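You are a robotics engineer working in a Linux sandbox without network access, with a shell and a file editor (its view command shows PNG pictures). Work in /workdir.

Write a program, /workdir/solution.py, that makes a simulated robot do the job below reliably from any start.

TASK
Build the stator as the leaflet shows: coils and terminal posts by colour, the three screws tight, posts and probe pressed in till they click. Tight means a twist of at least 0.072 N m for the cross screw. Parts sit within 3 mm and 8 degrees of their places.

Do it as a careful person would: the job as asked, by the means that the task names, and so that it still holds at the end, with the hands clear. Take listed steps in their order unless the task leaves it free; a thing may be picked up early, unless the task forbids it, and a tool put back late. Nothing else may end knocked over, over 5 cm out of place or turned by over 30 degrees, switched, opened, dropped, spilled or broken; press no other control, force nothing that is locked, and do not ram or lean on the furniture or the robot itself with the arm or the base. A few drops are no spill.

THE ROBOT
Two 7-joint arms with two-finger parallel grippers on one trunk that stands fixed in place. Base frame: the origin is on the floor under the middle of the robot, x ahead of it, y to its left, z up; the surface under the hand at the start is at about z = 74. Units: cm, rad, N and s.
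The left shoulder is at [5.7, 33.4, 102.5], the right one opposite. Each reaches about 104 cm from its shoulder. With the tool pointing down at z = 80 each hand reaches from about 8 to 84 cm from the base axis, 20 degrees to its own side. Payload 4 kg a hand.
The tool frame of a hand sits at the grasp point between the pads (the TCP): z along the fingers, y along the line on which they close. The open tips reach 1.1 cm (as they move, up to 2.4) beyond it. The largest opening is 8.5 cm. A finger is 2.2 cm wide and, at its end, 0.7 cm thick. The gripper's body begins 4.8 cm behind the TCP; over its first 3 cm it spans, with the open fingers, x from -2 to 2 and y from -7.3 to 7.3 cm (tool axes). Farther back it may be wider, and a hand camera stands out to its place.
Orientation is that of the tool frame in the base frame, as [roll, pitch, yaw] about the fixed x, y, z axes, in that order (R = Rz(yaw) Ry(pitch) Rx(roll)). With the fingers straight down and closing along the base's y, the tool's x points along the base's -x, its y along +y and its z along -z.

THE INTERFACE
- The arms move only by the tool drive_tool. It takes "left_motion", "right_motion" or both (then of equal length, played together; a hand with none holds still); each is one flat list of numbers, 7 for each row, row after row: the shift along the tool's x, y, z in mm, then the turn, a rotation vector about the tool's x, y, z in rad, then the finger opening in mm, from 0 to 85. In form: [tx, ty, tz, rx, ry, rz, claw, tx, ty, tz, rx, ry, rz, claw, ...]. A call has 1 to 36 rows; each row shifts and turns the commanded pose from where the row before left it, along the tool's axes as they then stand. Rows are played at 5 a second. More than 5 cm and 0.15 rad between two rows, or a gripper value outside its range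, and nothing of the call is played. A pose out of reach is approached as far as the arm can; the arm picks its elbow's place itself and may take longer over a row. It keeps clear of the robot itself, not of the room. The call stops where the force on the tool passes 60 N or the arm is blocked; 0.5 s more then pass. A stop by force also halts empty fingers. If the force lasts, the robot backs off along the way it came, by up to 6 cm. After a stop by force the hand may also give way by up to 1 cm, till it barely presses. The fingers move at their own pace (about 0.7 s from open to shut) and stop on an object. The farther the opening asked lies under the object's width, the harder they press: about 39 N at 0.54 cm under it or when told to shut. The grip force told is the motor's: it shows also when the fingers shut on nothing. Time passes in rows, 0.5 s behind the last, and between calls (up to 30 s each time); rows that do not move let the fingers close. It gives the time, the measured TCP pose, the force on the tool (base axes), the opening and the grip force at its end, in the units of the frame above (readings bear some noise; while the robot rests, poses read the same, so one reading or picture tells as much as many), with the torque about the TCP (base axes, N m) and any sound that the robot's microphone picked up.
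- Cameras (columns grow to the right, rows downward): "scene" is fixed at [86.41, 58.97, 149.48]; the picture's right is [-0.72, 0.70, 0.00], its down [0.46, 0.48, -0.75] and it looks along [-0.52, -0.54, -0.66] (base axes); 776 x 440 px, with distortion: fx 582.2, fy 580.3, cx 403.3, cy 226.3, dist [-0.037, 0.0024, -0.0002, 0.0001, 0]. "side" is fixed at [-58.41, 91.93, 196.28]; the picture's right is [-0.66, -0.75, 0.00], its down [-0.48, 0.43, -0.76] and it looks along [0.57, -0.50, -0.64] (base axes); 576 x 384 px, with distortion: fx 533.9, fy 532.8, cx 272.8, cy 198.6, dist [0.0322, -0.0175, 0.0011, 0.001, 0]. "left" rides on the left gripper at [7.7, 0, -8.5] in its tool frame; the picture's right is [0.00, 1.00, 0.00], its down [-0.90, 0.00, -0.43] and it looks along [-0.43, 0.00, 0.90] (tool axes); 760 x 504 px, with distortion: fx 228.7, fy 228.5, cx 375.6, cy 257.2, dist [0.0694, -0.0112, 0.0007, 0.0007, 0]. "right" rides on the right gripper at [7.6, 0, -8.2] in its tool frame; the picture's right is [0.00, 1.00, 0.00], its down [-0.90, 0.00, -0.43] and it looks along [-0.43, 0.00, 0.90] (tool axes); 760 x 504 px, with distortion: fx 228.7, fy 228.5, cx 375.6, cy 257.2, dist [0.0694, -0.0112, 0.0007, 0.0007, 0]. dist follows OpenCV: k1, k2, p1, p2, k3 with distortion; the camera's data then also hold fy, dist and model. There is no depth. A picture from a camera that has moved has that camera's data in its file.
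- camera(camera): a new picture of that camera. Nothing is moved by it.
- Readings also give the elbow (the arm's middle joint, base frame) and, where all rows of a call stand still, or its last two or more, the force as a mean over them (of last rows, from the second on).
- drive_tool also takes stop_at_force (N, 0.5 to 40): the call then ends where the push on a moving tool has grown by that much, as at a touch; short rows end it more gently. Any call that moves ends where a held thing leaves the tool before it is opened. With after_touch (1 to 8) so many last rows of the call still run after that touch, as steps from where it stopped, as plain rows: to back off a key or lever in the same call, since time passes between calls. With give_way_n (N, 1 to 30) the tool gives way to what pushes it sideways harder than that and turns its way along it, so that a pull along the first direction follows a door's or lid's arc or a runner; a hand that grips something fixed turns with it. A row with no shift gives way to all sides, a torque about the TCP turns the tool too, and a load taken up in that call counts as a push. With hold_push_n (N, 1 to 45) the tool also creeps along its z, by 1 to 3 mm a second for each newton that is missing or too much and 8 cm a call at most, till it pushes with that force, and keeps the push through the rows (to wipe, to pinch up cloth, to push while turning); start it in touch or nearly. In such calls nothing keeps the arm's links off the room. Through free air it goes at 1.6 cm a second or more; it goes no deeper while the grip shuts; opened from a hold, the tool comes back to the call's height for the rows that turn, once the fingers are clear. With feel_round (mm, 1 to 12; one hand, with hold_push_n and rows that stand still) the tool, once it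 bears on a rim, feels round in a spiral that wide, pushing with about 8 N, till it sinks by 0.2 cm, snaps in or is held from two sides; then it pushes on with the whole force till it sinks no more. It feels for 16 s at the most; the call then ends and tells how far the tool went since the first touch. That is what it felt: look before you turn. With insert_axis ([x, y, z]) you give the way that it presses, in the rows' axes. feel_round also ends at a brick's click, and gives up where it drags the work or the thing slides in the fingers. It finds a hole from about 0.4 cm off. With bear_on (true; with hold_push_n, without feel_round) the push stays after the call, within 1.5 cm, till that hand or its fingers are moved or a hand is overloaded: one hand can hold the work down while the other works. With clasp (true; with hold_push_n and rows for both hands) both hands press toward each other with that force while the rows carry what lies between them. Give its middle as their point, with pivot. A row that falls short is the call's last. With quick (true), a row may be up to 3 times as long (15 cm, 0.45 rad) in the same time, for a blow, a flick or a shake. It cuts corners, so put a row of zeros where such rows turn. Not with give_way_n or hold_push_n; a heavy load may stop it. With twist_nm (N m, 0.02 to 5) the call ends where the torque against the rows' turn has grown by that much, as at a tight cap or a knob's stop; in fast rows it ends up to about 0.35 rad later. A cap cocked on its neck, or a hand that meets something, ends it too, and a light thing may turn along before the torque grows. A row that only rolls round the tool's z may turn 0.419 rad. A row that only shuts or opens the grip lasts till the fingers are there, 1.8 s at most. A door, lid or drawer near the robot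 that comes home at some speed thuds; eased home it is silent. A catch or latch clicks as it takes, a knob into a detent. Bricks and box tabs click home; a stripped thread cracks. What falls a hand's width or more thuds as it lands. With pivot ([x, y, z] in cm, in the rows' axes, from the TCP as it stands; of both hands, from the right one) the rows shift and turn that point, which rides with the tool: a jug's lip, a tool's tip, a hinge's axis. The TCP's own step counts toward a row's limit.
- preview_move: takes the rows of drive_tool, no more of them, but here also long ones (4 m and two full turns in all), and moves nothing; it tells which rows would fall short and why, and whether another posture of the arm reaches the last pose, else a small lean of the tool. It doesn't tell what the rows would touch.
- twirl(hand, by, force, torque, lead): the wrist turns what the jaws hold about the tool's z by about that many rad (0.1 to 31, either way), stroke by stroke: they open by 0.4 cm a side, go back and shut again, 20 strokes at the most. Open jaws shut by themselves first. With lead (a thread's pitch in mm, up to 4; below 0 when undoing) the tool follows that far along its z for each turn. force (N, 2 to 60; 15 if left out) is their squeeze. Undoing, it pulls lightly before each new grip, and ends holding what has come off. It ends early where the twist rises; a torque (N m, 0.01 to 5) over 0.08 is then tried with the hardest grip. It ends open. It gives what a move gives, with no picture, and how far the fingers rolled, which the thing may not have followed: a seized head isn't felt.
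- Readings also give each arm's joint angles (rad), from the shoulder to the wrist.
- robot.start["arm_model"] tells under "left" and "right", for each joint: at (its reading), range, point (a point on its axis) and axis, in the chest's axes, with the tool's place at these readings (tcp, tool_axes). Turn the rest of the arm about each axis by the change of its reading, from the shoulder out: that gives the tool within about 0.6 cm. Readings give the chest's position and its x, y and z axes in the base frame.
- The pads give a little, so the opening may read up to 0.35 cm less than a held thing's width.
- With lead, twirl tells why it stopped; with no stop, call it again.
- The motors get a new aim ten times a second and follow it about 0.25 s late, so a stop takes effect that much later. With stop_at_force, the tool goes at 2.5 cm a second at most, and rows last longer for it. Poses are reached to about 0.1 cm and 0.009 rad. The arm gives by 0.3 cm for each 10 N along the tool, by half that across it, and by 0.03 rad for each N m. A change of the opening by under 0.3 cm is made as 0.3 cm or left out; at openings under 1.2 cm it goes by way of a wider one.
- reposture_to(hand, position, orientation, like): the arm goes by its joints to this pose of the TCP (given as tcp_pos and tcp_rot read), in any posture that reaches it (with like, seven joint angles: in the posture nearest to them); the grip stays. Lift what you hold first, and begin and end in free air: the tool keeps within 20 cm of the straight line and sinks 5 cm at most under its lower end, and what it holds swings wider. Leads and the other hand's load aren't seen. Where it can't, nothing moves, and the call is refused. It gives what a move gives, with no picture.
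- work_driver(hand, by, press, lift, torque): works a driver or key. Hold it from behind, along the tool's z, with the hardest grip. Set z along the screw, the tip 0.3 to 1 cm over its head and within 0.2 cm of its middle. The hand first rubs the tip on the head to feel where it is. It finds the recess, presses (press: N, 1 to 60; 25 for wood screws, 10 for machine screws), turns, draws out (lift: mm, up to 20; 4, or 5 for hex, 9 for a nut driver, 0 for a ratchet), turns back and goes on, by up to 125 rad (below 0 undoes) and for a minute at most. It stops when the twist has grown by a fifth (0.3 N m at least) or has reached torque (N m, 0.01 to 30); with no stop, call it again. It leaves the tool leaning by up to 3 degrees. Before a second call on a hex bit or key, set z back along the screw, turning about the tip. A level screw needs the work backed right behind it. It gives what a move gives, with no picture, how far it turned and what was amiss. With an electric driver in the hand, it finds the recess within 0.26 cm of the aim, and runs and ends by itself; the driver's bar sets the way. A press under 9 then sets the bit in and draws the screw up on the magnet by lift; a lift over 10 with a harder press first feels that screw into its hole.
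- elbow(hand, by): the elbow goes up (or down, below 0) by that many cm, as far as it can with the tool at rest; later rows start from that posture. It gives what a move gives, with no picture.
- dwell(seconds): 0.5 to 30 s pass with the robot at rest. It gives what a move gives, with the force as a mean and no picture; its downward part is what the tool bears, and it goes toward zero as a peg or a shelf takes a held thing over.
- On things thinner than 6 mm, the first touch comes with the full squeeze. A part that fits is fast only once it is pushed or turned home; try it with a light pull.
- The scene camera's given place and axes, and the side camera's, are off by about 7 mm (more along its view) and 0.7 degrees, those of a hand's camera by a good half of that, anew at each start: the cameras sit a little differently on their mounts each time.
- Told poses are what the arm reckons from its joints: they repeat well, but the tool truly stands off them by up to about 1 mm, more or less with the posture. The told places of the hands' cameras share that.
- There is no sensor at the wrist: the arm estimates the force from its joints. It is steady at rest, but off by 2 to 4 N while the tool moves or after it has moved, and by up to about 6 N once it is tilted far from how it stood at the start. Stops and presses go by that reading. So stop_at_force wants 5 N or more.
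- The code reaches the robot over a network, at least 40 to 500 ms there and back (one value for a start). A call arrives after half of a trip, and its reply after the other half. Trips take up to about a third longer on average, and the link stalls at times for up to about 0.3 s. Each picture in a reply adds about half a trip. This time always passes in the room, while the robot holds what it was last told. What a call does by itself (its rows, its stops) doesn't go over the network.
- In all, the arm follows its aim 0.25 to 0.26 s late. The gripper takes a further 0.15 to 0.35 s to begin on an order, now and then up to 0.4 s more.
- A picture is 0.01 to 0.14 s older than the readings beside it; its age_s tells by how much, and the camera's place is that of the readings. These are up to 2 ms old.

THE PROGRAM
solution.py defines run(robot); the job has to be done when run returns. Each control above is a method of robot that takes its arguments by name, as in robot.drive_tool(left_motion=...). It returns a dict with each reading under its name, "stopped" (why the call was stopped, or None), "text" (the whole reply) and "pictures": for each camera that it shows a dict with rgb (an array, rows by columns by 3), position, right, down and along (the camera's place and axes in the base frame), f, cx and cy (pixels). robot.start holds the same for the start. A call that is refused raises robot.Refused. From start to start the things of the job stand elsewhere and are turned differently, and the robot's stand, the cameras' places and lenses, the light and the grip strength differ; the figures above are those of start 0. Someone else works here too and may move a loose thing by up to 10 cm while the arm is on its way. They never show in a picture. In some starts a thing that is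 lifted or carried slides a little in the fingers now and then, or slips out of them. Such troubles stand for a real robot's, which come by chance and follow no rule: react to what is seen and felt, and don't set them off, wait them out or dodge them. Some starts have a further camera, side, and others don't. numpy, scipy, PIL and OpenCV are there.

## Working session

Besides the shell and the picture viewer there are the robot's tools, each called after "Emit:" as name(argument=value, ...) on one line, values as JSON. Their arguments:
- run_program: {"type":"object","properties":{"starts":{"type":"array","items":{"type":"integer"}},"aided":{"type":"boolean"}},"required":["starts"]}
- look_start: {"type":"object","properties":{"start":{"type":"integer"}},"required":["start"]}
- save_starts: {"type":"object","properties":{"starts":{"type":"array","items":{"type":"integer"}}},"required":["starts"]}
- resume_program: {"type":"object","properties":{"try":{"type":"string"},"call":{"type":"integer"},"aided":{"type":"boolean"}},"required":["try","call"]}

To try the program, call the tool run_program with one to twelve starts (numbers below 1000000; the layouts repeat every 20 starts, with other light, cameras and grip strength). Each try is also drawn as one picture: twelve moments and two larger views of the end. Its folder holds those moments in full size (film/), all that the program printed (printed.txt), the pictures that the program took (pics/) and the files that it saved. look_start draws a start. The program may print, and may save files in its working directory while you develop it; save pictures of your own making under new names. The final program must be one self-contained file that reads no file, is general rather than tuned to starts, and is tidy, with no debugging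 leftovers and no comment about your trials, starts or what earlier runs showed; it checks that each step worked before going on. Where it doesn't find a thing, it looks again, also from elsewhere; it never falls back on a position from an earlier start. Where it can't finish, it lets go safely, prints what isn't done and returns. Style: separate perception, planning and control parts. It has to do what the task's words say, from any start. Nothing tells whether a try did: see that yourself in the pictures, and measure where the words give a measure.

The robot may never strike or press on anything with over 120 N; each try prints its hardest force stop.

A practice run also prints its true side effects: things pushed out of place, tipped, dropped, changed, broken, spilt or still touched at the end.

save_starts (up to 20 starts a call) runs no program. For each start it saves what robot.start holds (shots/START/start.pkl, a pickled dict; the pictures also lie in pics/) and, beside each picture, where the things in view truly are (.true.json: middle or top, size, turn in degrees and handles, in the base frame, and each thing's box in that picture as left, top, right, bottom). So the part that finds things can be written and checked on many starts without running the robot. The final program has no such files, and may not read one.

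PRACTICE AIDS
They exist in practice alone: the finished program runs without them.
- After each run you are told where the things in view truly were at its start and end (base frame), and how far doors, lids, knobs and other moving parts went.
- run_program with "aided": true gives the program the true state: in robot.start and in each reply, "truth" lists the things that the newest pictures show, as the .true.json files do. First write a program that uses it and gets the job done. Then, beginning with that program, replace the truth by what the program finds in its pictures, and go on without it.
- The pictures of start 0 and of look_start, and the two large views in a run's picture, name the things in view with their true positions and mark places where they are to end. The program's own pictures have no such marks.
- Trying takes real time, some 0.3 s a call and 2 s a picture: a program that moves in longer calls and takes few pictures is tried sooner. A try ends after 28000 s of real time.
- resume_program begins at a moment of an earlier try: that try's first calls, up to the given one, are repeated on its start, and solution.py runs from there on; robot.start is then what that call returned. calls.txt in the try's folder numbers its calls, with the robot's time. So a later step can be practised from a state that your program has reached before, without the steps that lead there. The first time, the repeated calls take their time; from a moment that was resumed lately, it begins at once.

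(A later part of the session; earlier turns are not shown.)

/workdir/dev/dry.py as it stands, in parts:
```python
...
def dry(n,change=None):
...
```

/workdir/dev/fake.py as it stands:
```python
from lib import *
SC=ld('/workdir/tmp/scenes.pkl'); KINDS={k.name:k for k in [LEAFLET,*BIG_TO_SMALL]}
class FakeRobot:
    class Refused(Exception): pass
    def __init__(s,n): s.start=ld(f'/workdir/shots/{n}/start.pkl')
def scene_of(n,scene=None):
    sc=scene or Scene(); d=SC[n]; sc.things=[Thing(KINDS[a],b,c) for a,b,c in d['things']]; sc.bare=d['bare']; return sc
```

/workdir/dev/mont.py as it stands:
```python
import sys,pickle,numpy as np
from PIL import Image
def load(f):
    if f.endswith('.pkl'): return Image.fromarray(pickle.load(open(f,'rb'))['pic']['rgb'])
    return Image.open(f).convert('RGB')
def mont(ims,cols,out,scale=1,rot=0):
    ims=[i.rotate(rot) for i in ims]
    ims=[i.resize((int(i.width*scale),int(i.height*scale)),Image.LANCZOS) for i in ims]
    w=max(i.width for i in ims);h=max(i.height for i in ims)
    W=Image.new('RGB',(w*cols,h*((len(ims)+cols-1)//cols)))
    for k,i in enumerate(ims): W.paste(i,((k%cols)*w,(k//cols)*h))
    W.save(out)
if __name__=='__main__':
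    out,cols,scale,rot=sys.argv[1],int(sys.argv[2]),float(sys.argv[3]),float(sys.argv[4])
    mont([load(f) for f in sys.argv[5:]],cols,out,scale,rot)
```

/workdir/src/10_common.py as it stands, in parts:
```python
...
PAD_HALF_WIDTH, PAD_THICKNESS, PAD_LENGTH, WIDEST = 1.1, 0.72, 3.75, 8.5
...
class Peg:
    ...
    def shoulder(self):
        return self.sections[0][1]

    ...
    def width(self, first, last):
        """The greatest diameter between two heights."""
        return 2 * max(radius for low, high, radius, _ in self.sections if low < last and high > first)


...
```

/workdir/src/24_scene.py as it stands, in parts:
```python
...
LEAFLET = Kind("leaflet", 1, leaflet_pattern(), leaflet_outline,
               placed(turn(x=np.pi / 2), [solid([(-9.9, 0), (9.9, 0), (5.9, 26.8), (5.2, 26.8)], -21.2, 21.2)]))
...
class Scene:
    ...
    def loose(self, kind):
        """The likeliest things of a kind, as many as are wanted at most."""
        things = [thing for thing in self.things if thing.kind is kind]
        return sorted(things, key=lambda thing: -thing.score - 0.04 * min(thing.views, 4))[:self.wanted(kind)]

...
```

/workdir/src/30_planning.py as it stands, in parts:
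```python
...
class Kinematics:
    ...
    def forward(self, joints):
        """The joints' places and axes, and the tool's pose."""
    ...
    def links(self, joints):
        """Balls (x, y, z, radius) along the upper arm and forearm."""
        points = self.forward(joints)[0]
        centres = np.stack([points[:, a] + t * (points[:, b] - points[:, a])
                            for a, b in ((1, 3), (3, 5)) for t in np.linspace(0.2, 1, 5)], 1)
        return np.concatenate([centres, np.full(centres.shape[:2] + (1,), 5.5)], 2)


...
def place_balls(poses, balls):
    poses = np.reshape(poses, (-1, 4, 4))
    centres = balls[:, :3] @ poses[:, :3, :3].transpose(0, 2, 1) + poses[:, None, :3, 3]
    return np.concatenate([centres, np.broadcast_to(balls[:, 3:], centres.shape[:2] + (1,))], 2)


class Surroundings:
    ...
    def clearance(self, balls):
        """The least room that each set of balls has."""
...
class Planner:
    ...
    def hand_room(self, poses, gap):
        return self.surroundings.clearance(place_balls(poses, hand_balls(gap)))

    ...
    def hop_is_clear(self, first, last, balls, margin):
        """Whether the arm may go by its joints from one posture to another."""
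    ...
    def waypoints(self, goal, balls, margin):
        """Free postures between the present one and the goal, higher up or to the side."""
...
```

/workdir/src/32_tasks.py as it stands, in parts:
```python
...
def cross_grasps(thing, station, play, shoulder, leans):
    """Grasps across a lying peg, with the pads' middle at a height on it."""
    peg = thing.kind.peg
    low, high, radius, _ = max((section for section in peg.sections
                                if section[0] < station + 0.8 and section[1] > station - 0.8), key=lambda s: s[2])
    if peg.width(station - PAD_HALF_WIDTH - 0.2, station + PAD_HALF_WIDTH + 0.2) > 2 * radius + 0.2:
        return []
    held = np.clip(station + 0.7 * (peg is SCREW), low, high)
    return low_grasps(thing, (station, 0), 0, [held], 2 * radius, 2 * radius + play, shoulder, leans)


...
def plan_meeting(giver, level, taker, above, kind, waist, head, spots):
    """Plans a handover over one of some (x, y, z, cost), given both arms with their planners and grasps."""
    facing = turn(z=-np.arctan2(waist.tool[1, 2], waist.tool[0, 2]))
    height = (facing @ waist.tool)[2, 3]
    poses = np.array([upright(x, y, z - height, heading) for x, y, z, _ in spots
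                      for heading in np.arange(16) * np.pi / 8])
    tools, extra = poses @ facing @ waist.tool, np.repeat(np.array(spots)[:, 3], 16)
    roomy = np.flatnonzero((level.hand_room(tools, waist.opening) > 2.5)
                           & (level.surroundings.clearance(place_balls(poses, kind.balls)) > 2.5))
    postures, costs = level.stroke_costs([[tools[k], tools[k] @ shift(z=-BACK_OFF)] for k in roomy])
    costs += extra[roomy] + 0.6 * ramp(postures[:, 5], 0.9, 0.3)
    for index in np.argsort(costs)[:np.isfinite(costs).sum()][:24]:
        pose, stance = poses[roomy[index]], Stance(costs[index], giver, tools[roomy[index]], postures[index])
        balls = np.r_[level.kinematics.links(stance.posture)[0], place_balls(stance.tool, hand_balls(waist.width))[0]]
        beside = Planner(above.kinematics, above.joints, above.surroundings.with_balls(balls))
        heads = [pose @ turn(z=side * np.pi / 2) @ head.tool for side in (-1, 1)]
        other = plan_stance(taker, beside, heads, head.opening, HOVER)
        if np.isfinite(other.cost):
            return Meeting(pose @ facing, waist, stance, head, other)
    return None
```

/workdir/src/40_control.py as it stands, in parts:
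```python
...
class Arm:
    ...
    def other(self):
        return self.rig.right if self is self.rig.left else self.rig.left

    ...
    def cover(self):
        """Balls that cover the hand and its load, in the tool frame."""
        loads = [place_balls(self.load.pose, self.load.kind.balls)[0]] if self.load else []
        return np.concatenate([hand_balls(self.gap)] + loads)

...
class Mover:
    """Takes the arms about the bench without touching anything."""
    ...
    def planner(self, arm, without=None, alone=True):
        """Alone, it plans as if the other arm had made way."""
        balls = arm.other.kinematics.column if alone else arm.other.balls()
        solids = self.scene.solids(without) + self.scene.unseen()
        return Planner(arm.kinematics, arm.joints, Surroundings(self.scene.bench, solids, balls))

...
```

```bash
cd /workdir; cat src/20_views.py
```

```text
# ======================================================================================
# Perception: pictures, coarse search by colour, fine fit to edges
# ======================================================================================

CONTRASTS = {"red": (1, -0.7, -0.3), "yellow": (0.6, 0.4, -1), "brass": (0.6, 0.4, -1),
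             "blue": (-0.7, -0.3, 1), "green": (-0.7, 1, -0.3), "copper": (1, -0.2, -0.6),
             "pale": (0.35, 0.35, 0.35), "dark": (-0.35, -0.35, -0.35), "grey": (0.6, -1.3, 0.6),
             "steel": (0, 0, 0)}


def ramp(values, zero, one):
    return np.clip((values - zero) / (one - zero), 0, 1)


def hand_solids(gap):
    """The parts of a hand that hide things from a camera, in the tool frame."""
    tip, half = fingertip(gap), gap / 2
    finger = [((-1.1, half + 0.03, tip - PAD_LENGTH), (1.1, half + 0.67, tip - 0.35)),
              ((-0.7, half + 0.03, tip - 1), (0.7, half + 0.67, tip - 0.03)),
              ((-1.5, half + 0.1, tip - 6), (1.5, half + 2.3, tip - 3.3)),
              ((-2.0, half + 0.1, -9), (2.0, 7.4, tip - 4.9))]
    mirrored = [((a[0], -b[1], a[2]), (b[0], -a[1], b[2])) for a, b in finger]
    return [box(*corners) for corners in finger + mirrored + [((-3.8, -4.3, -16), (2.6, 4.3, -4.7))]]


class Mount:
    """Where a hand's camera sits on the tool as told, by how much that is off, and its white balance."""

    def __init__(self):
        self.readings, self.error, self.gains = [], np.zeros(6), np.ones(3, np.float32)

    def tool_for(self, camera, tool):
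        """The tool's pose by way of the camera's, which is told more finely."""
        self.readings.append(inverse(tool) @ camera)
        mean = np.mean(self.readings, 0)
        return camera @ inverse(frame(Rotation.from_matrix(mean[:3, :3]).as_matrix(), mean[:3, 3]))


class View:
    """A picture from a hand's camera, with the means to relate it to the room."""

    def __init__(self, picture, tool, gap, mount):
        axes = np.c_[picture["right"], picture["down"], picture["along"]]
        self.told = frame(Rotation.from_matrix(axes).as_matrix(), picture["position"])
        self.tool, self.gap, self.mount = mount.tool_for(self.told, tool), gap, mount
        self.screens = placed(self.tool, hand_solids(gap))
        self.rgb = np.asarray(picture["rgb"])
        self.size = np.array(self.rgb.shape[1::-1])
        self.focal = np.array([picture["f"], picture.get("fy", picture["f"])])
        self.centre = np.array([picture["cx"], picture["cy"]])
        self.distortion = np.array(picture.get("dist", np.zeros(5)), float)
        self.maps, self.mask = {}, None

    @property
    def image(self):
        if "image" not in self.maps:
            self.maps["image"] = brightened(self.rgb * self.mount.gains)
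        return self.maps["image"]

    @property
    def camera(self):
        return self.told @ step(self.mount.error)

    @property
    def eye(self):
        return self.camera[:3, 3]

    def pixels(self, local):
        """Where points given in the camera's frame show; far off if they don't."""
        depth = np.maximum(local[..., 2], 1e-3)
        x, y = local[..., 0] / depth, local[..., 1] / depth
        k1, k2, p1, p2, k3 = self.distortion
        squared = np.minimum(x * x + y * y, 4.0)
        scale = 1 + squared * (k1 + squared * (k2 + squared * k3))
        bent = np.stack([x * scale + 2 * p1 * x * y + p2 * (squared + 2 * x * x),
                         y * scale + 2 * p2 * x * y + p1 * (squared + 2 * y * y)], -1)
        return bent * self.focal + self.centre

    def project(self, points):
        return self.pixels(apply(inverse(self.camera), points))

    def rays(self, pixels):
        pixels = np.asarray(pixels, float)
        local = np.ones(pixels.shape[:-1] + (3,))
        local[..., :2] = (pixels - self.centre) / self.focal
        for _ in range(6):
            local[..., :2] += 0.85 * (pixels - self.pixels(local)) / self.focal
        return local @ self.camera[:3, :3].T

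    def on_plane(self, pixels, height):
        rays = self.rays(pixels)
        return self.eye + rays * ((height - self.eye[2]) / np.minimum(rays[..., 2], -1e-3))[..., None]

    def behind(self, solids):
        """The same view, with more things in the way."""
        view = copy.copy(self)
        view.screens, view.mask = self.screens + list(solids), None
        return view

    def sees(self, points, slack=0.0):
        """Which points lie in the picture with nothing in front of them."""
        pixels = self.project(points)
        return ((pixels > 3) & (pixels < self.size - 4)).all(-1) & ~crosses(self.screens, self.eye, points, slack)

    @property
    def clear(self):
        """Which pixels look past all that is in the way."""
        if self.mask is None:
            grid = np.stack(np.meshgrid(*(np.arange(1.5, n, 4) for n in self.size)), -1)
            hidden = crosses(self.screens, self.eye, self.eye + 90 * self.rays(grid), 0.08)
            self.mask = cv2.resize(1 - hidden.astype(np.uint8), tuple(self.size), interpolation=cv2.INTER_NEAREST)
        return self.mask

    def material(self, name):
        """How much each pixel looks like a material, from 0 to 255."""
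        if name not in self.maps:
            self.maps.update({key: (255 * values).astype(np.uint8)
                              for key, values in material_maps(self.image).items()})
        return self.maps[name]

    def shows(self, name, pixels):
        """How much some pixels look like a material, from 0 to 1; "not ..." is the opposite."""
        if name.startswith("not "):
            return 1 - self.shows(name[4:], pixels)
        return self.sample(self.material(name), pixels) / 255

    def sample(self, image, pixels, method=cv2.INTER_LINEAR):
        flat = np.clip(pixels, -10, 5000).astype(np.float32).reshape(-1, 2)
        padded = np.resize(flat, (-(-len(flat) // 256), 256, 2))
        values = cv2.remap(image, padded, None, method, borderMode=cv2.BORDER_REPLICATE)
        return values.reshape((-1,) + image.shape[2:])[:len(flat)].reshape(pixels.shape[:-1] + image.shape[2:])


def greenness(image):
    return 1 - (image[..., 0] + image[..., 2]) / (2 * image[..., 1] + 1)


def brightened(rgb):
    """The picture, smoothed, and made brighter if the bench looks dim."""
    image = cv2.GaussianBlur(rgb.astype(np.float32), (0, 0), 0.5)
    pixels = image[::6, ::6].reshape(-1, 3)
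    bench = pixels[(np.abs(greenness(pixels) - 0.2) < 0.1) & (pixels.argmax(1) == 1), 1]
    return image * float(np.clip(175 / np.median(bench), 1, 1.5)) if len(bench) > 500 else image


def material_maps(image):
    hue, saturation, value = cv2.split(cv2.cvtColor(image, cv2.COLOR_RGB2HSV))
    green = greenness(image)

    def hued(middle, half):
        return ramp(np.abs((hue - middle + 180) % 360 - 180), half + 8, half) * ramp(value, 35, 65)

    vivid = ramp(saturation, 0.25, 0.42)
    bench = (ramp(np.abs(hue - 135), 60, 45) * ramp(green, 0.06, 0.12) * ramp(green, 0.42, 0.34)
             * ramp(value, 50, 80))
    grey = ramp(saturation, 0.3, 0.18) * ramp(green, 0.12, 0.06)
    glaring = hued(62, 16) * ramp(saturation, 0.15, 0.25) * ramp(value, 215, 240)
    return {"red": hued(358, 10) * vivid, "yellow": np.maximum(hued(52, 9) * vivid, glaring),
            "blue": hued(214, 14) * vivid,
            "green": hued(130, 16) * ramp(green, 0.32, 0.42), "copper": hued(22, 11) * vivid,
            "brass": np.maximum(hued(48, 18) * ramp(saturation, 0.1, 0.25), 0.4 * grey), "bench": bench, "grey": grey,
            "pale": ramp(value, 160, 205) * grey, "dark": ramp(value, 150, 115) * (1 - bench),
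            "steel": ramp(saturation, 0.3, 0.2) * ramp(green, 0.15, 0.08)}


@dataclass
class Pattern:
    """Groups of points on a part with the material that shows there; a search starts at the anchors."""
    anchor: str
    anchors: np.ndarray
    marks: list
    yaws: int = 36

    @property
    def size(self):
        return max(np.abs(points[:, :2]).max() for _, points in self.marks)


def agreement(views, pattern, places, floor):
    """How well a pattern fits at each place (x, y, yaw) on a floor, from 0 to 1."""
    cos, sin = np.cos(places[:, 2:]), np.sin(places[:, 2:])
    logs = []
    for material, points in pattern.marks:
        x, y, z = np.transpose(points)
        spots = np.stack(np.broadcast_arrays(
            places[:, :1] + cos * x - sin * y, places[:, 1:2] + sin * x + cos * y, floor + z), -1)
        seen = matched = 0
        for view in views:
            pixels = view.project(spots)
            clear = 1.0 * view.sample(view.clear, pixels) * ((pixels > 0) & (pixels < view.size)).all(-1)
            seen, matched = seen + clear, matched + clear * view.shows(material, pixels)
        values = (matched + 0.3 * np.maximum(1 - seen, 0)) / np.maximum(seen, 1)
        logs.append(np.log(0.04 + 0.96 * values.mean(1)))
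    return np.exp(np.mean(logs, 0))


def climb(views, pattern, place, floor, stride=0.4):
    """The best place near a given one, with its agreement."""
    moves = np.array(list(itertools.product((0, -1, 1), repeat=3)), float)
    moves[:, 2] /= pattern.size
    while True:
        places = place + stride * moves
        scores = agreement(views, pattern, places, floor)
        best = np.argmax(scores)
        if scores[best] > scores[0] + 1e-3:
            place = places[best]
        elif stride > 0.06:
            stride /= 2
        else:
            return scores[0], place


def search(view, pattern, floor, allowed, most=1):
    """The best places of a pattern in a view, as (agreement, pose), best first."""
    rows, columns = np.nonzero(view.material(pattern.anchor) * view.clear > 127)
    spots = view.on_plane(np.c_[columns, rows], floor + pattern.anchors[0, 2])
    spots = spots[allowed(spots)]
    if not len(spots):
        return []
    for cell in (0.35, 0.5, 0.7, 1.0, 1.4, 2.0, 2.8):
        _, groups, counts = np.unique(np.floor(spots[:, :2] / cell), axis=0, return_inverse=True,
                                      return_counts=True)
        if len(counts) * len(pattern.anchors) <= 350:
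            break
    spots = np.c_[[np.bincount(groups.ravel(), spots[:, k]) / counts for k in (0, 1)]].T
    yaws = np.arange(pattern.yaws) * 2 * np.pi / pattern.yaws
    places = np.concatenate([np.c_[spots - apply(turn(z=yaw), anchor)[:2], np.full(len(spots), yaw)]
                             for yaw in yaws for anchor in pattern.anchors])
    scores = agreement([view], pattern, places, floor)
    climbed = []
    for _ in range(4 + 3 * most):
        best = np.argmax(scores)
        if scores[best] < 0.15:
            break
        climbed.append(climb([view], pattern, places[best], floor))
        scores[(distance(places, places[best]) < pattern.size / 3)
               & (np.abs(wrap(places[:, 2] - places[best, 2])) < 0.6)] = 0
    found = []
    for score, (x, y, yaw) in sorted(climbed, key=lambda pair: -pair[0]):
        if all(distance((x, y), pose[:3, 3]) > 0.7 * pattern.size for _, pose in found):
            found.append((score, upright(x, y, floor, yaw)))
    return found[:most]


@dataclass
class Edges:
    """Points on edges. Seen along its tangent, each has its material on the left."""
    points: np.ndarray
    tangents: np.ndarray
    contrasts: np.ndarray

    def __getitem__(self, chosen):
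        return Edges(self.points[chosen], self.tangents[chosen], self.contrasts[chosen])

    def moved(self, pose):
        return Edges(apply(pose, self.points), self.tangents @ pose[:3, :3].T, self.contrasts)


def joined(edges):
    return Edges(*(np.concatenate([getattr(part, name) for part in edges])
                   for name in ("points", "tangents", "contrasts")))


def arc(material, centre, radius, count, first=0.0, last=2 * np.pi):
    angles = first + (np.arange(count) + 0.5) / count * (last - first)
    return Edges(centre + polar(radius, angles), polar(np.sign(last - first), angles + np.pi / 2),
                 np.tile(CONTRASTS[material], (count, 1)))


def line(material, first, last, count):
    first, last = np.asarray(first, float), np.asarray(last, float)
    return Edges(first + (np.arange(count)[:, None] + 0.5) / count * (last - first),
                 np.tile(unit(last - first), (count, 1)), np.tile(CONTRASTS[material], (count, 1)))


def find_edges(view, pixels, normals, contrasts, reach):
    """How far along each normal the likeliest edge lies, in pixels, and how sure that is."""
    offsets = np.arange(-reach - 1, reach + 1.01, 0.5)
    profiles = view.sample(view.image, pixels[:, None] + offsets[:, None] * normals[:, None], cv2.INTER_CUBIC)
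    drops = profiles[:, :-2] - profiles[:, 2:]
    response = np.where(contrasts.any(1)[:, None], (drops * contrasts[:, None]).sum(2),
                        0.6 * np.linalg.norm(drops, axis=2))
    middle, offsets = response[:, 1:-1], offsets[2:-2]
    peaks = np.maximum(middle, 0) * (middle >= response[:, :-2]) * (middle >= response[:, 2:])
    best = np.argmax(peaks * np.exp(-0.5 * (offsets / reach) ** 2), 1)
    rows = np.arange(len(best))
    before, at, after = (response[rows, best + k] for k in range(3))
    fraction = np.clip(0.5 * (before - after) / np.minimum(before - 2 * at + after, -1e-6), -1, 1)
    return offsets[best] + 0.5 * fraction, ramp(peaks[rows, best], 3, 16)


def refine(sightings, spreads, reaches, first=0.0):
    """Finds the numbers that lay outlines onto the edges in pictures.

    A sighting is (view, outline, placing, hidden): placing maps the numbers to the outline's pose in the
    camera's frame, and hidden says whether hands can hide it. Spreads tell how far from zero the numbers
    may be, and first where to begin. Gives the numbers, the share of edge points that then fit, and
    how sure each number is.
    """
    spreads = np.asarray(spreads, float)
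    free = np.flatnonzero(spreads)
    numbers, share, sureness = np.zeros(len(spreads)) + first, 0.0, spreads.copy()
    for reach in reaches:
        slopes, offsets, weights = [], [], []
        for view, outline, placing, hidden in sightings:
            pose = placing(numbers)
            edges = outline(inverse(pose)[:3, 3])
            if hidden:
                edges = edges[view.sees(apply(view.camera @ pose, edges.points), 0.04)]
            if not len(edges.points):
                continue
            pixels = view.pixels(apply(pose, edges.points))
            tangents = unit(view.pixels(apply(pose, edges.points + 0.01 * edges.tangents)) - pixels)
            normals = tangents[:, ::-1] * [-1, 1]
            nudged = [view.pixels(apply(placing(numbers + 1e-4 * np.eye(len(numbers))[k]), edges.points))
                      for k in free]
            slopes.append(((np.array(nudged) - pixels) * normals).sum(2).T / 1e-4)
            offset, weight = find_edges(view, pixels, normals, edges.contrasts, reach)
            offsets.append(offset)
            weights.append(weight)
        if sum(map(len, offsets)) < 6:
            return numbers, 0.0, spreads
        slopes, offsets, weights = map(np.concatenate, (slopes, offsets, weights))
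        prior, change = np.diag((0.7 / spreads[free]) ** 2), np.zeros(len(free))
        for scale in np.geomspace(reach, 0.15 + 0.15 * reach, 8):
            robust = weights / (1 + ((offsets - slopes @ change) / scale) ** 2)
            system = slopes.T @ (slopes * robust[:, None]) + prior
            change = np.linalg.solve(system, slopes.T @ (robust * offsets) - prior @ numbers[free])
        numbers[free] += change
        share = np.mean(weights * (np.abs(offsets - slopes @ change) < 0.9))
        sureness[free] = 0.7 * np.sqrt(np.diag(np.linalg.inv(system)))
    return numbers, share, sureness


@dataclass
class Fit:
    pose: np.ndarray
    share: float
    sureness: np.ndarray


def fit(views, outline, pose, spreads, reaches=(5, 3, 2, 1.5), pivot=None):
    """Moves a pose, along and about the pivot's axes, till its outline fits the views."""
    pivot = shift(*pose[:3, 3]) if pivot is None else pivot
    rest = inverse(pivot) @ pose
    sightings = [(view, outline, lambda six, lead=inverse(view.camera) @ pivot: lead @ step(six) @ rest, True)
                 for view in views]
    six, share, sureness = refine(sightings, spreads, reaches)
    return Fit(pivot @ step(six) @ rest, share, sureness)
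```

```bash
cd /workdir; cat src/22_shapes.py; cat dev/lib.py
```

```text
# An outline gives the edges of a thing, in its own frame, as they show from an eye in that frame.

def faces_eye(edges, eye):
    """For the edges of a top face: whether the wall below them can be seen."""
    return (np.cross(edges.tangents, UP) * (eye - edges.points)).sum(1) > 0


def silhouette(edges, eye, depth):
    """A top face's edges, moved to the wall's foot where the wall shows."""
    return Edges(edges.points - depth * faces_eye(edges, eye)[:, None] * UP, edges.tangents, edges.contrasts)


def lit_top(edges, eye):
    """A coloured top face's edges; against its own wall it stands out only by being brighter."""
    return Edges(edges.points, edges.tangents,
                 np.where(faces_eye(edges, eye)[:, None], CONTRASTS["pale"], edges.contrasts))


def sector(material, inner, outer, height, first, last, count):
    return joined([arc(material, height * UP, outer, count, first, last),
                   arc(material, height * UP, inner, count, last, first),
                   line(material, polar(inner, first, height), polar(outer, first, height), 3),
                   line(material, polar(outer, last, height), polar(inner, last, height), 3)])


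def plate_outline(eye):
    """What shows of the housing at every stage."""
    edges = [arc("pale", PROBE_HOLE, 0.8, 16), arc("dark", PROBE_HOLE, 0.3, 8)]
    for quarter in range(4):
        ends = apply(turn(z=quarter * np.pi / 2), [[PLATE_HALF, -5, PLATE_TOP], [PLATE_HALF, 5, PLATE_TOP]])
        edges.append(silhouette(line("grey", *ends, 8), eye, PLATE_TOP))
    return joined(edges)


def housing_outline(eye):
    edges = [plate_outline(eye), arc("pale", 2.56 * UP, 1.8, 24)]
    for centre in polar(EAR_CIRCLE, EARS, PILLAR_TOP):
        edges += [arc("pale", centre, 0.7, 20), arc("dark", centre, 0.26, 10)]
    for colour, angles in POCKETS.items():
        for angle in angles:
            edges += [sector(colour, 4.67, 5.31, RIM_TOP, angle - rad(11.9), angle + rad(11.9), 3),
                      arc("pale", RIM_TOP * UP, 5.31, 6, angle + rad(14), angle + rad(46)),
                      arc("pale", RIM_TOP * UP, 4.67, 6, angle + rad(46), angle + rad(14))]
    return joined(edges)


def ring_outline(eye):
    top = RING_TOP * UP
    walls = [arc("dark", top, RING_INNER, 30, 2 * np.pi, 0)]
    edges = []
    for angle in EARS:
        walls += [arc("dark", top, RING_OUTER, 5, angle + rad(a), angle + rad(a + 22)) for a in (16, 76)]
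        walls.append(arc("dark", polar(EAR_CIRCLE, angle, RING_TOP), 0.8, 10, angle - 1.4, angle + 1.4))
    for colour, angle in SOCKETS.items():
        centre = polar(SOCKET_CIRCLE, angle, SOCKET_TOP)
        edges += [lit_top(arc(colour, centre, 0.755, 18), eye), arc("dark", centre, 0.267, 10)]
    for centre in polar(PIN_CIRCLE, np.arange(6) * np.pi / 3, RING_TOP + 0.02):
        edges.append(arc("copper", centre, 0.52, 12))
    return joined(edges + [silhouette(joined(walls), eye, RING_TOP)])


def coil_outline(colour):
    """The coloured caps of yoke and shoe; towards the winding only their tops stand out."""
    caps, tops = [], []
    for open_side, wound_side, top, depth, half, count in ((COIL_OUTER, 3.89, COIL_TOP, 0.85, rad(26.6), 14),
                                                           (COIL_INNER, 2.35, 4.95, 0.65, -rad(24.5), 8)):
        ends = [line(colour, polar(wound_side, -half, top), polar(open_side, -half, top), 6),
                line(colour, polar(open_side, half, top), polar(wound_side, half, top), 6)]
        caps.append((joined([arc(colour, top * UP, open_side, count, -half, half)] + ends), depth))
        tops.append(arc(colour, top * UP, wound_side, count, half, -half))
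    return lambda eye: joined([lit_top(joined(tops), eye)] + [silhouette(cap, eye, depth) for cap, depth in caps])


def peg_outline(peg):
    def outline(eye):
        sight = unit(peg.middle - eye)
        side = unit(np.cross(sight, UP))
        lengthwise = np.cross(side, sight)
        parts = []
        for index, (first, last, radius, material) in enumerate(peg.sections):
            count = int(2 + 6 * (last - first))
            across = np.arctan2(side[1], side[0])
            sense = np.sign(np.cross(UP, side) @ lengthwise) * np.pi
            edges = joined([line(material, radius * side + first * UP, radius * side + last * UP, count),
                            line(material, last * UP - radius * side, first * UP - radius * side, count),
                            arc(material, last * UP, radius, int(3 + 10 * radius), across, across + sense),
                            arc(material, first * UP, radius, int(3 + 10 * radius), across + sense,
                                across + 2 * sense)])
            keep = np.ones(len(edges.points), bool)
            for other, (low, high, wide, stuff) in enumerate(peg.sections):
                if other != index and ((other - index) * sight[2] < 0 or stuff == material):
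                    half = np.sqrt(np.maximum(wide ** 2 - (edges.points @ side) ** 2, 0))
                    place, bulge = edges.points @ lengthwise, half * abs(sight[2]) + 0.03
                    keep &= ~((half > 0.05) & (place > low * lengthwise[2] - bulge)
                              & (place < high * lengthwise[2] + bulge))
            parts.append(edges[keep])
        return joined(parts)
    return outline


def driver_outline(eye):
    """The driver's edges, but for where it is pointed or rounded."""
    edges = peg_outline(DRIVER)(eye)
    heights = edges.points[:, 2]
    return edges[~np.any([(low < heights) & (heights < high)
                          for low, high in ((-1, 0.5), (10.1, 11), (12.75, 14.8), (19.5, 21))], 0)]


def bit_outline(eye):
    """The end of the driver's shaft, which looks dark from the hand that holds it."""
    radius, toward = DRIVER.sections[0][2], np.arctan2(eye[1], eye[0])
    side = polar(radius, toward + np.pi / 2)
    return joined([line("dark", side + 0.6 * UP, side + 5 * UP, 12), line("dark", 5 * UP - side, 0.6 * UP - side, 12),
                   arc("dark", 0.5 * UP, radius, 8, toward - 0.8, toward + 0.8)])


def rack_outline(eye):
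    corners = np.array([(1, 1, 0), (-1, 1, 0), (-1, -1, 0), (1, -1, 0)]) * [RACK_LENGTH / 2, RACK_WIDTH / 2, 0]
    corners[:, 2] = RACK_TOP
    sides = [line("pale", corners[k], corners[k + 1], 16) for k in (0, 2)]
    return joined(sides + [arc("dark", hole, 0.22, 8) for hole in RACK_HOLES])


def leaflet_outline(eye):
    corners = on_leaflet((0, 0.5), (1, -1))[[2, 0, 1, 3]]
    return joined([line("grey", corners[k], corners[k + 1], count) for k, count in enumerate((8, 20, 8))])


def pads_outline(gap):
    tip, half = fingertip(gap), gap / 2 + 0.03
    corners = [((1.1, half + 0.12, tip - 0.373), (1.1, half + 0.55, tip - 0.373), 4),
               ((1.1, half + 0.637, tip - 0.6), (1.1, half + 0.637, tip - 1.15), 5),
               ((-0.6, half, tip), (0.6, half, tip), 6),
               ((-1.11, half, tip - 3.5), (-1.11, half, tip - 0.8), 14)]
    mirror = np.array([1, -1, 1])
    edges = joined([line("dark", last, first, count) for first, last, count in corners]
                   + [line("dark", mirror * first, mirror * last, count) for first, last, count in corners])
    return lambda eye: edges


def grid(xs, ys, z):
    return np.array([(x, y, z) for x in xs for y in ys], float)


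def circle(radius, count, z):
    return polar(radius, np.arange(count) * 2 * np.pi / count, z)


def around(centres, radius, count=4):
    return (np.reshape(centres, (-1, 1, 3)) + circle(radius, count, 0)).reshape(-1, 3)


def housing_pattern(empty):
    tops = np.r_[polar(EAR_CIRCLE, EARS, PILLAR_TOP), [PROBE_HOLE]]
    marks = [("pale", around(top, 0.48)) for top in tops]
    marks += [("grey", polar(8.4, rad([45, 135, 315]), PLATE_TOP)), ("not pale", around(tops, 1.1))]
    if not empty:
        return Pattern("pale", tops[:3], marks + [("not pale", tops), ("not bench", circle(6.6, 12, 1.2))], 90)
    for colour, angles in POCKETS.items():
        marks += [(colour, polar(5.0, angle + rad([-6, 0, 6]), RIM_TOP)) for angle in angles]
    return Pattern("blue", polar(5.0, POCKETS["blue"], RIM_TOP), marks, 72)


def ring_pattern():
    marks = [(colour, around(polar(SOCKET_CIRCLE, angle, SOCKET_TOP), 0.5)) for colour, angle in SOCKETS.items()]
    marks += [("dark", polar(PIN_CIRCLE, rad([30, 150, 270]), RING_TOP)),
              ("dark", polar(5.6, EARS, RING_TOP)),
              ("copper", around(circle(PIN_CIRCLE, 6, RING_TOP), 0.38))]
    return Pattern("blue", polar(SOCKET_CIRCLE, SOCKETS["blue"], SOCKET_TOP)[None], marks, 72)


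def coil_pattern(colour):
    fan = rad(np.linspace(-22, 22, 5))
    beside = np.r_[polar(4.3, rad([-38, 38]), COIL_TOP), polar(2.2, rad([-50, 50]), 4.95),
                   polar(5.6, fan[::2], COIL_TOP), polar(1.0, fan[2:3], 4.95)]
    marks = [(colour, polar(4.26, fan[:2], COIL_TOP)), (colour, polar(4.26, fan[3:], COIL_TOP)),
             (colour, polar(2.2, fan, 4.95)), ("not " + colour, beside),
             ("copper", polar(3.1, fan[1:4], 4.7)), ("not bench", polar(3.3, 0, np.array([1.0, 2.5, 4.0])))]
    return Pattern(colour, polar(4.26, 0, COIL_TOP)[None], marks)


def lying(peg):
    """A lying peg's pose in a frame on the bench below its middle, with x towards its head."""
    height = peg.radius - np.sin(peg.lean) * (peg.shoulder - peg.length / 2)
    return shift(z=height) @ turn(y=np.pi / 2 - peg.lean) @ shift(z=-peg.length / 2)


def peg_pattern(peg):
    marks, beside = [], []
    for first, last, radius, material in peg.sections:
        lengths = first + (last - first) * np.array([0.2, 0.5, 0.8])
        marks.append((material, [(0, y * radius, z) for z in lengths for y in (-0.5, 0, 0.5)]))
        beside += [(0, y * (radius + 0.35), lengths[1]) for y in (-1, 1)]
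    main = max(peg.sections, key=lambda section: (section[1] - section[0]) * section[2])[3]
    marks += [("bench", beside), ("bench", [(0, 0, -0.55), (0, 0, peg.length + 0.7)]), ("not " + main, beside)]
    marks = [(material, apply(lying(peg), points)) for material, points in marks]
    anchor = next(points.mean(0) for material, points in marks if material == main)
    return Pattern(main, anchor[None], marks, 24)


def driver_pattern():
    def strip(heights, sides):
        return apply(lying(DRIVER), [(0, y, z) for z in heights for y in sides])

    marks = [("yellow", strip((10.9, 11.9), (-0.7, 0, 0.7))), ("dark", strip((13.9, 15.8, 17.8), (-0.9, 0, 0.9))),
             ("yellow", strip((19.8,), (-0.9, 0, 0.9))), ("bench", strip((1, 4, 7), (-1.0, 1.0))),
             ("not dark", strip((11.4, 16), (-2.6, 2.6))), ("not bench", strip((0.9, 3, 5.5, 8), (0,)))]
    return Pattern("yellow", marks[0][1].mean(0)[None], marks, 60)


def rack_pattern():
    lengths = np.linspace(-1, 1, 9) * (RACK_LENGTH / 2 - 0.6)
    marks = [("pale", grid(half, (-1.1, 1.1), RACK_TOP)) for half in (lengths[:2], lengths[2:7], lengths[7:])]
    marks += [("bench", grid(lengths, (y,), 0.6)) for y in (-2.9, 2.9)]
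    marks += [("not pale", grid((x,), (-1, 0, 1), 0.6)) for x in (-14.6, 14.6)]
    return Pattern("pale", np.array([[0, 0, RACK_TOP]]), marks, 60)


def on_leaflet(ups, sides):
    """Points on the leaflet's face: a share of the way up, and a share of the way to either side."""
    return np.array([LEAFLET_FOOT + up * (LEAFLET_TOP - LEAFLET_FOOT) + [0, side * LEAFLET_WIDTH / 2, 0]
                     for up in ups for side in sides])


def leaflet_pattern():
    across = np.linspace(-0.9, 0.9, 7)
    marks = [("pale", on_leaflet((0.04,), across)), ("bench", on_leaflet((0,), across) - [1.3, 0, 0])]
    for side in (-1, 1):
        marks += [("pale", on_leaflet((0.05, 0.2, 0.4), (0.94 * side,))),
                  ("bench", on_leaflet((0.02, 0.06), (1.08 * side,)))]
    return Pattern("pale", marks[0][1], marks)
import glob,pickle,json,sys,time
sys.path.insert(0,'/workdir/dev')
for _f in sorted(glob.glob('/workdir/src/*.py')): exec(compile(open(_f).read(),_f,'exec'),globals())
from PIL import Image
from mont import mont
np.set_printoptions(precision=3,suppress=True,linewidth=170)
def ld(f): return pickle.load(open(f,'rb'))
def start_view(s,n):
    st=ld(f'/workdir/shots/{s}/start.pkl')
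    tool=frame(Rotation.from_euler('xyz',st[n+'_tcp_rot']).as_matrix(),st[n+'_tcp_pos'])
    return View(st['pictures'][n],tool,st[n+'_finger_gap'],Mount())
def start_truth(s):
    seen={}
    for f in sorted(glob.glob(f'/workdir/shots/{s}/pics/*.true.json')):
        for t in json.load(open(f))['things']: seen[(t['name'],tuple(t['centre']))]=t
    return list(seen.values())
def old_view(f,mount):
    d=ld(f); return View(d['pic'],frame(d['R'],d['p']),d['gap'],mount)
def overlay(view,points,size=500,pad=10,window=None,colours=None,r=1.2):
    """points: list of arrays of world points"""
    uvs=[view.project(p) for p in points]
    if window is None:
        al=np.concatenate(uvs); lo=al.min(0)-pad;hi=al.max(0)+pad
    else: lo,hi=np.array(window[:2],float),np.array(window[2:],float)
    s=size/max(hi-lo); wh=np.ceil((hi-lo)*s).astype(int) if window is not None else (size,size)
    if window is None: lo=(lo+hi)/2-size/s/2
    im=cv2.warpAffine(np.clip(view.image,0,255).astype(np.uint8),np.array([[s,0,-lo[0]*s],[0,s,-lo[1]*s]]),tuple(map(int,wh)),flags=cv2.INTER_CUBIC)
    cols=colours or [(255,0,255),(0,255,255),(255,128,0),(0,0,0),(255,255,255),(255,0,0),(0,0,255)]
    for k,uv in enumerate(uvs):
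        for p in (uv-lo)*s:
            if np.abs(p).max()<5000: cv2.circle(im,(int(p[0]*16),int(p[1]*16)),int(r*16),cols[k%len(cols)],-1,cv2.LINE_AA,4)
    return Image.fromarray(im)
def outline_points(view,outline,pose):
    e=outline(apply(inverse(pose),view.eye));p=apply(pose,e.points);return p[view.sees(p)]
def pattern_points(pattern,pose): return [apply(pose,p) for _,p in pattern.marks]
def run_dir(n): return sorted(glob.glob(f'/workdir/runs/{n:03d}_*'))[0] if isinstance(n,int) else n
def saved_view(run,k,error=None):
    d=ld(f'{run_dir(run)}/v{k:03d}.pkl');pic=dict(d['pic']);pic['rgb']=cv2.imdecode(pic['rgb'],1)
    m=Mount();m.gains=d.get('gains',m.gains);m.error=d['error'] if error is None else np.array(error,float)
    v=View(pic,*d["hands"][0],m).behind(placed(d["hands"][1][0],hand_solids(d["hands"][1][1])));v.hands=d["hands"];v.truth=d['truth'];v.arm=d['arm'];return v
def crop(v,window=(230,120,530,380),size=450): return overlay(v,[],size,window=window)
SURVEYS={int(d.split('start')[1]):d for d in glob.glob('/workdir/runs/02[01]_start*')}
SURVEYS.update({7:'/workdir/runs/023_start7',14:'/workdir/runs/023_start14'})
def survey(s,calibrated=True):
    vs=[saved_view(SURVEYS[s],k) for k in range(1,9)]
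    for g in (vs[:4],vs[4:]):
        m=Mount()
        for v in g: v.mount=m
        if calibrated:
            calibrate_colours(g);calibrate_by_pads(g[::2])
    return vs
def all_truth(vs):
    return list({(t['name'],tuple(t['centre'])):t for v in vs for t in v.truth}.values())
def scatter(groups,title,size=330,lim=(0,1,0,1)):
    im=np.full((size,size,3),255,np.uint8)
    for t in np.linspace(0,1,11):
        cv2.line(im,(int(t*(size-1)),0),(int(t*(size-1)),size),(225,225,225));cv2.line(im,(0,int(t*(size-1))),(size,int(t*(size-1))),(225,225,225))
    for pts,c in groups:
        for x,y in pts: cv2.circle(im,(int((x-lim[0])/(lim[1]-lim[0])*(size-1)),int((1-(y-lim[2])/(lim[3]-lim[2]))*(size-1))),2,c,-1)
    cv2.putText(im,title,(5,15),0,.5,(0,0,0));cv2.rectangle(im,(0,0),(size-1,size-1),(0,0,0));return Image.fromarray(im)
```

```bash
cd /workdir; python - <<'E'
import re
p='src/32_tasks.py'; s=open(p).read()
s=s.replace("peg.width(station - PAD_HALF_WIDTH - 0.2, station + PAD_HALF_WIDTH + 0.2)","peg.width(station - PAD_HALF_WIDTH - 0.1, station + PAD_HALF_WIDTH + 0.1)")
open(p,'w').write(s)
E
cd dev; export OMP_NUM_THREADS=1 OPENBLAS_NUM_THREADS=1; (timeout 500 python dry.py 2 9 | cut -c1-500 > ../tmp/d1.txt &  timeout 500 python dry.py 17 19 | cut -c1-500 > ../tmp/d2.txt; wait); cat ../tmp/d1.txt ../tmp/d2.txt
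```

```text
screw 3: the right arm finds no way
screw 3: the right arm finds no way
2 sim 439 cpu 27 LEFT screw 3 redCL redCL lowCL lowCL lueCL lueCL ringL crewR crewL crewR ('SETBACK', 'screw 3', Setback('the right arm finds no way')) ('SETBACK in recovery', Setback('the right arm finds no way')) ('SETBACK in recovery', Setback('the right arm finds no way')) (down) crewR ('SETBACK', 'screw 3', Setback('the right arm finds no way')) ('SETBACK in recovery', Setback('the right arm finds no way')) ('SETBACK in recovery', Setback('the right arm finds no way')) (down)
screw 3: the right arm finds no way
screw 3: no screw is to be seen
9 sim 375 cpu 33 LEFT screw 3 redCL redCL lowCL lowCL lueCL lueCL ringL crewR crewR crewR (down) crewR ('SETBACK', 'screw 3', Setback('the right arm finds no way')) ('SETBACK in recovery', Setback('the right arm finds no way')) ('SETBACK in recovery', Setback('the right arm finds no way')) ('SETBACK in recovery', Setback('the right arm finds no way')) ('SETBACK in recovery', Setback('the right arm finds no way')) ('SETBACK', 'screw 3', Missing('no screw is to be seen')) ('SETBACK in recovery', S
screw 2: the right arm finds no way
screw 3: the right arm finds no way
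17 sim 1342 cpu 44 ok redCL redCL lowCL lowCL lueCL lueCL ringL crewR crewR ('SETBACK', 'screw 2', Setback('the right arm finds no way')) (down) crewL crewR ('SETBACK', 'screw 3', Setback('the right arm finds no way')) (down) crewL DRVR <0> <0> <0> (down) luePR redPR lowPR robeR
screw 2: the right arm finds no way
19 sim 1354 cpu 46 ok redCR redCL lowCL lowCL lueCL lueCL ringL crewR crewR ('SETBACK', 'screw 2', Setback('the right arm finds no way')) ('SETBACK in recovery', Setback('the right arm finds no way')) (down) crewR crewL DRVR <2> <0> <0> (down) luePR redPR lowPR (down) lowPR robeR
```

```bash
cd /workdir/dev; export OMP_NUM_THREADS=1 OPENBLAS_NUM_THREADS=1; cat > t21.py <<'E'
from dry import *
import dry as D
_tr=Mover.travel
class Stop(Exception): pass
def tr(self,arm,pose,posture=None):
    try: return _tr(self,arm,pose,posture)
    except Setback:
        pl=self.planner(arm,alone=False); balls=arm.cover()
        print(arm.name,'from',arm.pose[:3,3],arm.pose[:3,2],arm.joints,'\n to',pose[:3,3],pose[:3,2],posture)
        print('other',arm.other.pose[:3,3],'leaflet',self.scene.loose(LEAFLET)[0].pose[:3,3])
        for nm,q in(('start',arm.joints),('goal',posture)):
            t=arm.kinematics.forward(q)[2]
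            print(nm,'room hand',pl.surroundings.clearance(place_balls(t,balls)),'links',pl.surroundings.clearance(arm.kinematics.links(q)))
        w=pl.waypoints(posture,balls,2.5); print(len(w),'waypoints')
        def why(first,last,margin=1.0):
            count = int(8 + 12 * np.abs(last - first).max())
            joints = np.linspace(first, last, count); tools = arm.kinematics.forward(joints)[2]; path=tools[:,:3,3]
            room=pl.surroundings.clearance(np.concatenate([place_balls(tools, balls), arm.kinematics.links(joints)], 1))
            return np.round([np.linalg.norm(path - np.linspace(path[0], path[-1], count), axis=1).max(), path[:, 2].min() - path[[0, -1], 2].min(), room.min(), pl.hop_is_clear(first,last,balls,margin)],1)
        print('direct',why(arm.joints,posture))
        for q in w[::3]: print(arm.kinematics.forward(q)[2][0,:3,3].round(),q.round(1),why(arm.joints,q),why(q,posture))
        raise Stop
Mover.travel=tr
for n in sys.argv[1:]:
    try: D.dry(int(n))
    except Stop: pass
E
(timeout 500 python t21.py 2 > ../tmp/d1.txt &  timeout 500 python t21.py 17 > ../tmp/d2.txt; wait); cat ../tmp/d1.txt ../tmp/d2.txt
```

```text
right from [35.871  5.129 85.782] [ 0.698 -0.698 -0.156] [ 1.517  1.275  0.178  1.18   0.836  1.748 -2.515] 
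 to [ 34. -47. 105.] [ 0.  0. -1.] [-0.381  0.023  0.089  1.825 -0.002  1.294 -2.671]
other [41.    -0.    88.657] leaflet [82.979  3.413 74.   ]
start room hand [1.767] links [0.146]
goal room hand [10.295] links [23.776]
32 waypoints
direct [12.8  0.  -8.   0. ]
[ 27.  -6. 108.] [ 1.8  0.5  0.2  1.8  0.8  1.7 -2.5] [ 3.   0.  -1.2  0. ] [ 7.  -2.9 -3.6  0. ]
[ 35. -12. 114.] [ 1.2  0.1  0.1  1.6  0.6  1.6 -2.6] [ 4.  0. -5.  0.] [4.6 0.  2.7 1. ]
[ 28. -24. 103.] [ 1.1  0.1  0.1  2.   0.4  1.5 -2.6] [ 5.6  0.  -4.5  0. ] [ 3.2 -0.8  5.1  1. ]
[ 22. -27. 117.] [ 1.4 -0.9  0.1  2.   0.4  1.5 -2.6] [12.7  0.  -5.4  0. ] [ 7.   0.  10.3  1. ]
[ 35. -30. 112.] [ 0.5 -0.1  0.1  1.8  0.3  1.4 -2.6] [ 7.8  0.  -7.9  0. ] [ 1.2  0.  10.3  1. ]
[ 35. -30. 121.] [ 0.5 -0.3  0.1  1.7  0.3  1.4 -2.6] [ 8.5  0.  -8.9  0. ] [ 2.1  0.  10.3  1. ]
[ 34. -38. 108.] [ 0.1 -0.1  0.1  1.8  0.1  1.4 -2.6] [10.6  0.  -8.7  0. ] [ 0.4  0.  10.3  1. ]
[ 34. -54. 112.] [-0.4 -0.   0.1  1.7  0.1  1.4 -2.6] [14.9  0.  -8.4  0. ] [0.3 0.  8.2 1. ]
[ 46. -40. 124.] [ 0.  -0.1  0.1  1.4  0.1  1.4 -2.6] [10.   0.  -8.3  0. ] [ 1.8  0.  10.3  1. ]
[ 27. -44. 113.] [-0.4 -0.5  0.1  2.  -0.   1.3 -2.7] [16.   0.  -8.2  0. ] [ 0.7  0.  10.3  1. ]
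[ 21. -41. 127.] [-0.3 -0.9  0.1  1.9 -0.   1.3 -2.7] [19.1  0.  -8.3  0. ] [ 2.9  0.  10.3  1. ]
right from [43.299 24.776 90.782] [ 0.913 -0.378 -0.156] [1.462 1.416 0.091 0.591 1.231 1.709 1.102] 
 to [ 34. -47. 105.] [ 0.  0. -1.] [-0.341  0.021  0.131  1.826 -0.003  1.294  1.258]
other [50.    22.    93.657] leaflet [85.731  4.353 74.   ]
start room hand [0.065] links [-1.454]
goal room hand [16.008] links [28.345]
37 waypoints
direct [25.3  0.  -4.6  0. ]
[ 43.   9. 101.] [1.4 1.  0.1 1.3 1.2 1.7 1.1] [ 1.1  0.  -1.5  0. ] [16.6  0.   2.1  0. ]
[ 40.   1. 102.] [1.3 0.7 0.1 1.4 0.8 1.6 1.2] [ 3.1  0.  -1.7  0. ] [10.2  0.   4.   1. ]
[ 40. -15. 106.] [1.2 0.5 0.1 1.7 0.8 1.6 1.2] [ 6.1  0.  -1.5  0. ] [ 5.2 -2.4 14.   1. ]
[ 39. -11. 104.] [1.2 0.4 0.1 1.6 0.6 1.5 1.2] [ 6.1  0.  -1.5  0. ] [ 5.  -0.7 11.5  1. ]
[ 39. -27. 108.] [0.8 0.2 0.1 1.8 0.6 1.5 1.2] [11.3  0.  -2.6  0. ] [ 2.  -0.5 16.   1. ]
[ 49.  -4. 120.] [1.  0.3 0.1 1.2 0.6 1.5 1.2] [ 5.4  0.  -3.7  0. ] [ 9.4  0.  11.1  1. ]
[ 30. -26. 108.] [ 0.9 -0.2  0.1  2.   0.4  1.4  1.2] [13.4  0.  -1.9  0. ] [ 2.3  0.  16.   1. ]
[ 24. -27. 122.] [ 1.2 -0.9  0.1  1.9  0.4  1.4  1.2] [19.5  0.  -7.3  0. ] [ 6.3  0.  14.8  1. ]
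[ 36. -35. 116.] [ 0.3 -0.3  0.1  1.8  0.2  1.4  1.2] [19.1  0.  -3.1  0. ] [ 0.9  0.  16.   1. ]
[ 36. -35. 125.] [ 0.3 -0.4  0.1  1.7  0.2  1.4  1.2] [19.4  0.  -5.1  0. ] [ 2.  0. 16.  1.]
[ 34. -47. 111.] [-0.3 -0.1  0.1  1.8 -0.   1.3  1.3] [25.6  0.  -3.8  0. ] [ 0.1  0.  16.   1. ]
[ 34. -63. 115.] [-0.7  0.   0.1  1.5 -0.   1.3  1.3] [29.3  0.  -6.4  0. ] [1.3 0.  8.9 1. ]
[ 45. -52. 127.] [-0.3 -0.1  0.1  1.4 -0.   1.3  1.3] [22.6  0.  -5.4  0. ] [ 1.9  0.  14.9  1. ]
```

```bash
cd /workdir; python - <<'E'
p='src/32_tasks.py'; s=open(p).read()
s=s.replace("""    roomy = np.flatnonzero((level.hand_room(tools, waist.opening) > 2.5)
""","""    inward = -tools[:, 1, 2] * np.sign(level.kinematics.shoulder[1])
    roomy = np.flatnonzero((inward > 0.6) & (level.hand_room(tools, waist.opening) > 2.5)
""")
open(p,'w').write(s)
E
cd dev; export OMP_NUM_THREADS=1 OPENBLAS_NUM_THREADS=1; (timeout 570 python dry.py 0 1 2 3 4 5 6 7 8 9 | cut -c1-400 > ../tmp/d1.txt &  timeout 570 python dry.py 10 11 12 13 14 15 16 17 18 19 | cut -c1-400 > ../tmp/d2.txt; wait); cat ../tmp/d1.txt ../tmp/d2.txt | sed 's/redC. redC. lowC. lowC. lueC. lueC. //'
```

```text
0 sim 1230 cpu 30 ok ringL crewL crewR crewR DRVL (down) DRVL <0> <0> <0> (down) DRVL (down) luePR (down) luePL redPR lowPR robeR
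1 sim 1237 cpu 30 ok ringL crewR crewR crewR DRVR <0> <0> <0> (down) luePR redPR lowPR (down) lowPR robeR
screw 3: the right arm finds no way
screw 3: no screw is to be seen
2 sim 354 cpu 20 LEFT screw 3 ringL crewR crewL crewR ('SETBACK', 'screw 3', Setback('the right arm finds no way')) ('SETBACK in recovery', Setback('the right arm finds no way')) ('SETBACK in recovery', Setback('the right arm finds no way')) ('SETBACK in recovery', Setback('the right arm finds no way')) ('SETBACK in recovery', Setback('the right arm finds no way
3 sim 1325 cpu 33 ok ringL crewR crewR crewR DRVR <0> <0> <0> (down) luePR (down) luePR redPR lowPR (down) lowPR robeR
4 sim 1262 cpu 29 ok ringR crewR crewR crewL DRVL <0> <0> <0> (down) luePR redPR lowPR robeR
5 sim 1335 cpu 33 ok ringL crewR crewL crewR (down) crewR DRVR <0> <0> <0> (down) luePR redPR (down) redPR lowPR robeR
6 sim 1275 cpu 32 ok ringL crewR crewR (down) crewR ('SHORT', 'left', array([74., 11., 89.])) crewR ('SHORT', 'right', array([63., 10., 89.])) ('SHORT', 'right', array([63., 10., 89.])) ('SHORT', 'right', array([63., 10., 89.])) DRVR <6> <6> ('SHORT', 'left', array([ 72.,  11., 103.])) <0> (down) luePR ('SHORT', 'left', array([73.,  6., 91.])) ('SHORT', 'left', 
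7 sim 1240 cpu 32 ok ringL crewR crewL crewL DRVR <0> <0> <0> (down) luePR redPR (down) redPR lowPR robeR
8 sim 1281 cpu 31 ok ringL crewR crewL crewR DRVL <0> <0> <0> (down) luePR redPR lowPR robeR
9 sim 1318 cpu 32 ok ringL crewR crewR crewR (down) crewR DRVL <0> <0> <0> (down) luePR (down) luePR redPR lowPR robeR
10 sim 1248 cpu 31 ok ringR crewR crewR crewR DRVR <0> <2> <0> (down) luePR redPR lowPR robeR
11 sim 1257 cpu 31 ok ringR crewR crewR crewR DRVR <0> <0> <0> (down) luePR redPR lowPR robeR
12 sim 1215 cpu 30 ok ringL crewR crewL crewR DRVR <0> <0> <0> (down) luePR redPR lowPR robeR
13 sim 1259 cpu 30 ok ringR crewR crewL crewL DRVL <0> <0> <0> (down) luePR redPL lowPR robeR
blue post: no hand can get at the blue post
blue post: no hand can get at the blue post
14 sim 1060 cpu 23 LEFT blue post ringL crewL crewL crewR DRVL (down) DRVL <0> <0> <0> (down) DRVR ('SHORT', 'right', array([41., 15., 78.])) ('SHORT', 'right', array([41., 15., 77.])) (down) ('SETBACK', 'blue post', Setback('no hand can get at the blue post')) ('SETBACK', 'blue post', Setback('no hand can get at the blue post'))
15 sim 1250 cpu 31 ok ringL crewL crewR crewR DRVR <0> <0> <0> (down) luePR redPR lowPR robeR
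16 sim 1406 cpu 37 ok redCL redCR lowCR lowCL (down) lowCR lueCR lueCL ringL crewL crewR crewR DRVR (down) DRVL <6> ('SHORT', 'right', array([ 71.,  -7., 103.])) <8> <0> (down) DRVR (down) luePR ('SHORT', 'right', array([72., -2., 92.])) ('SHORT', 'right', array([72., -2., 92.])) ('SHORT', 'right', array([72., -2., 92.])) redPR lowPR robeR
17 sim 1242 cpu 31 ok ringL crewR crewR crewR DRVR <0> <0> <0> (down) luePR redPR lowPR robeR
18 sim 1323 cpu 31 ok ringL crewR crewR crewR DRVR (down) DRVL <0> <0> <0> (down) DRVR (down) luePR redPR lowPR robeR
19 sim 1284 cpu 31 ok ringL crewR crewR crewL DRVR <2> <0> <0> (down) luePR redPR lowPR (down) lowPR robeR
```

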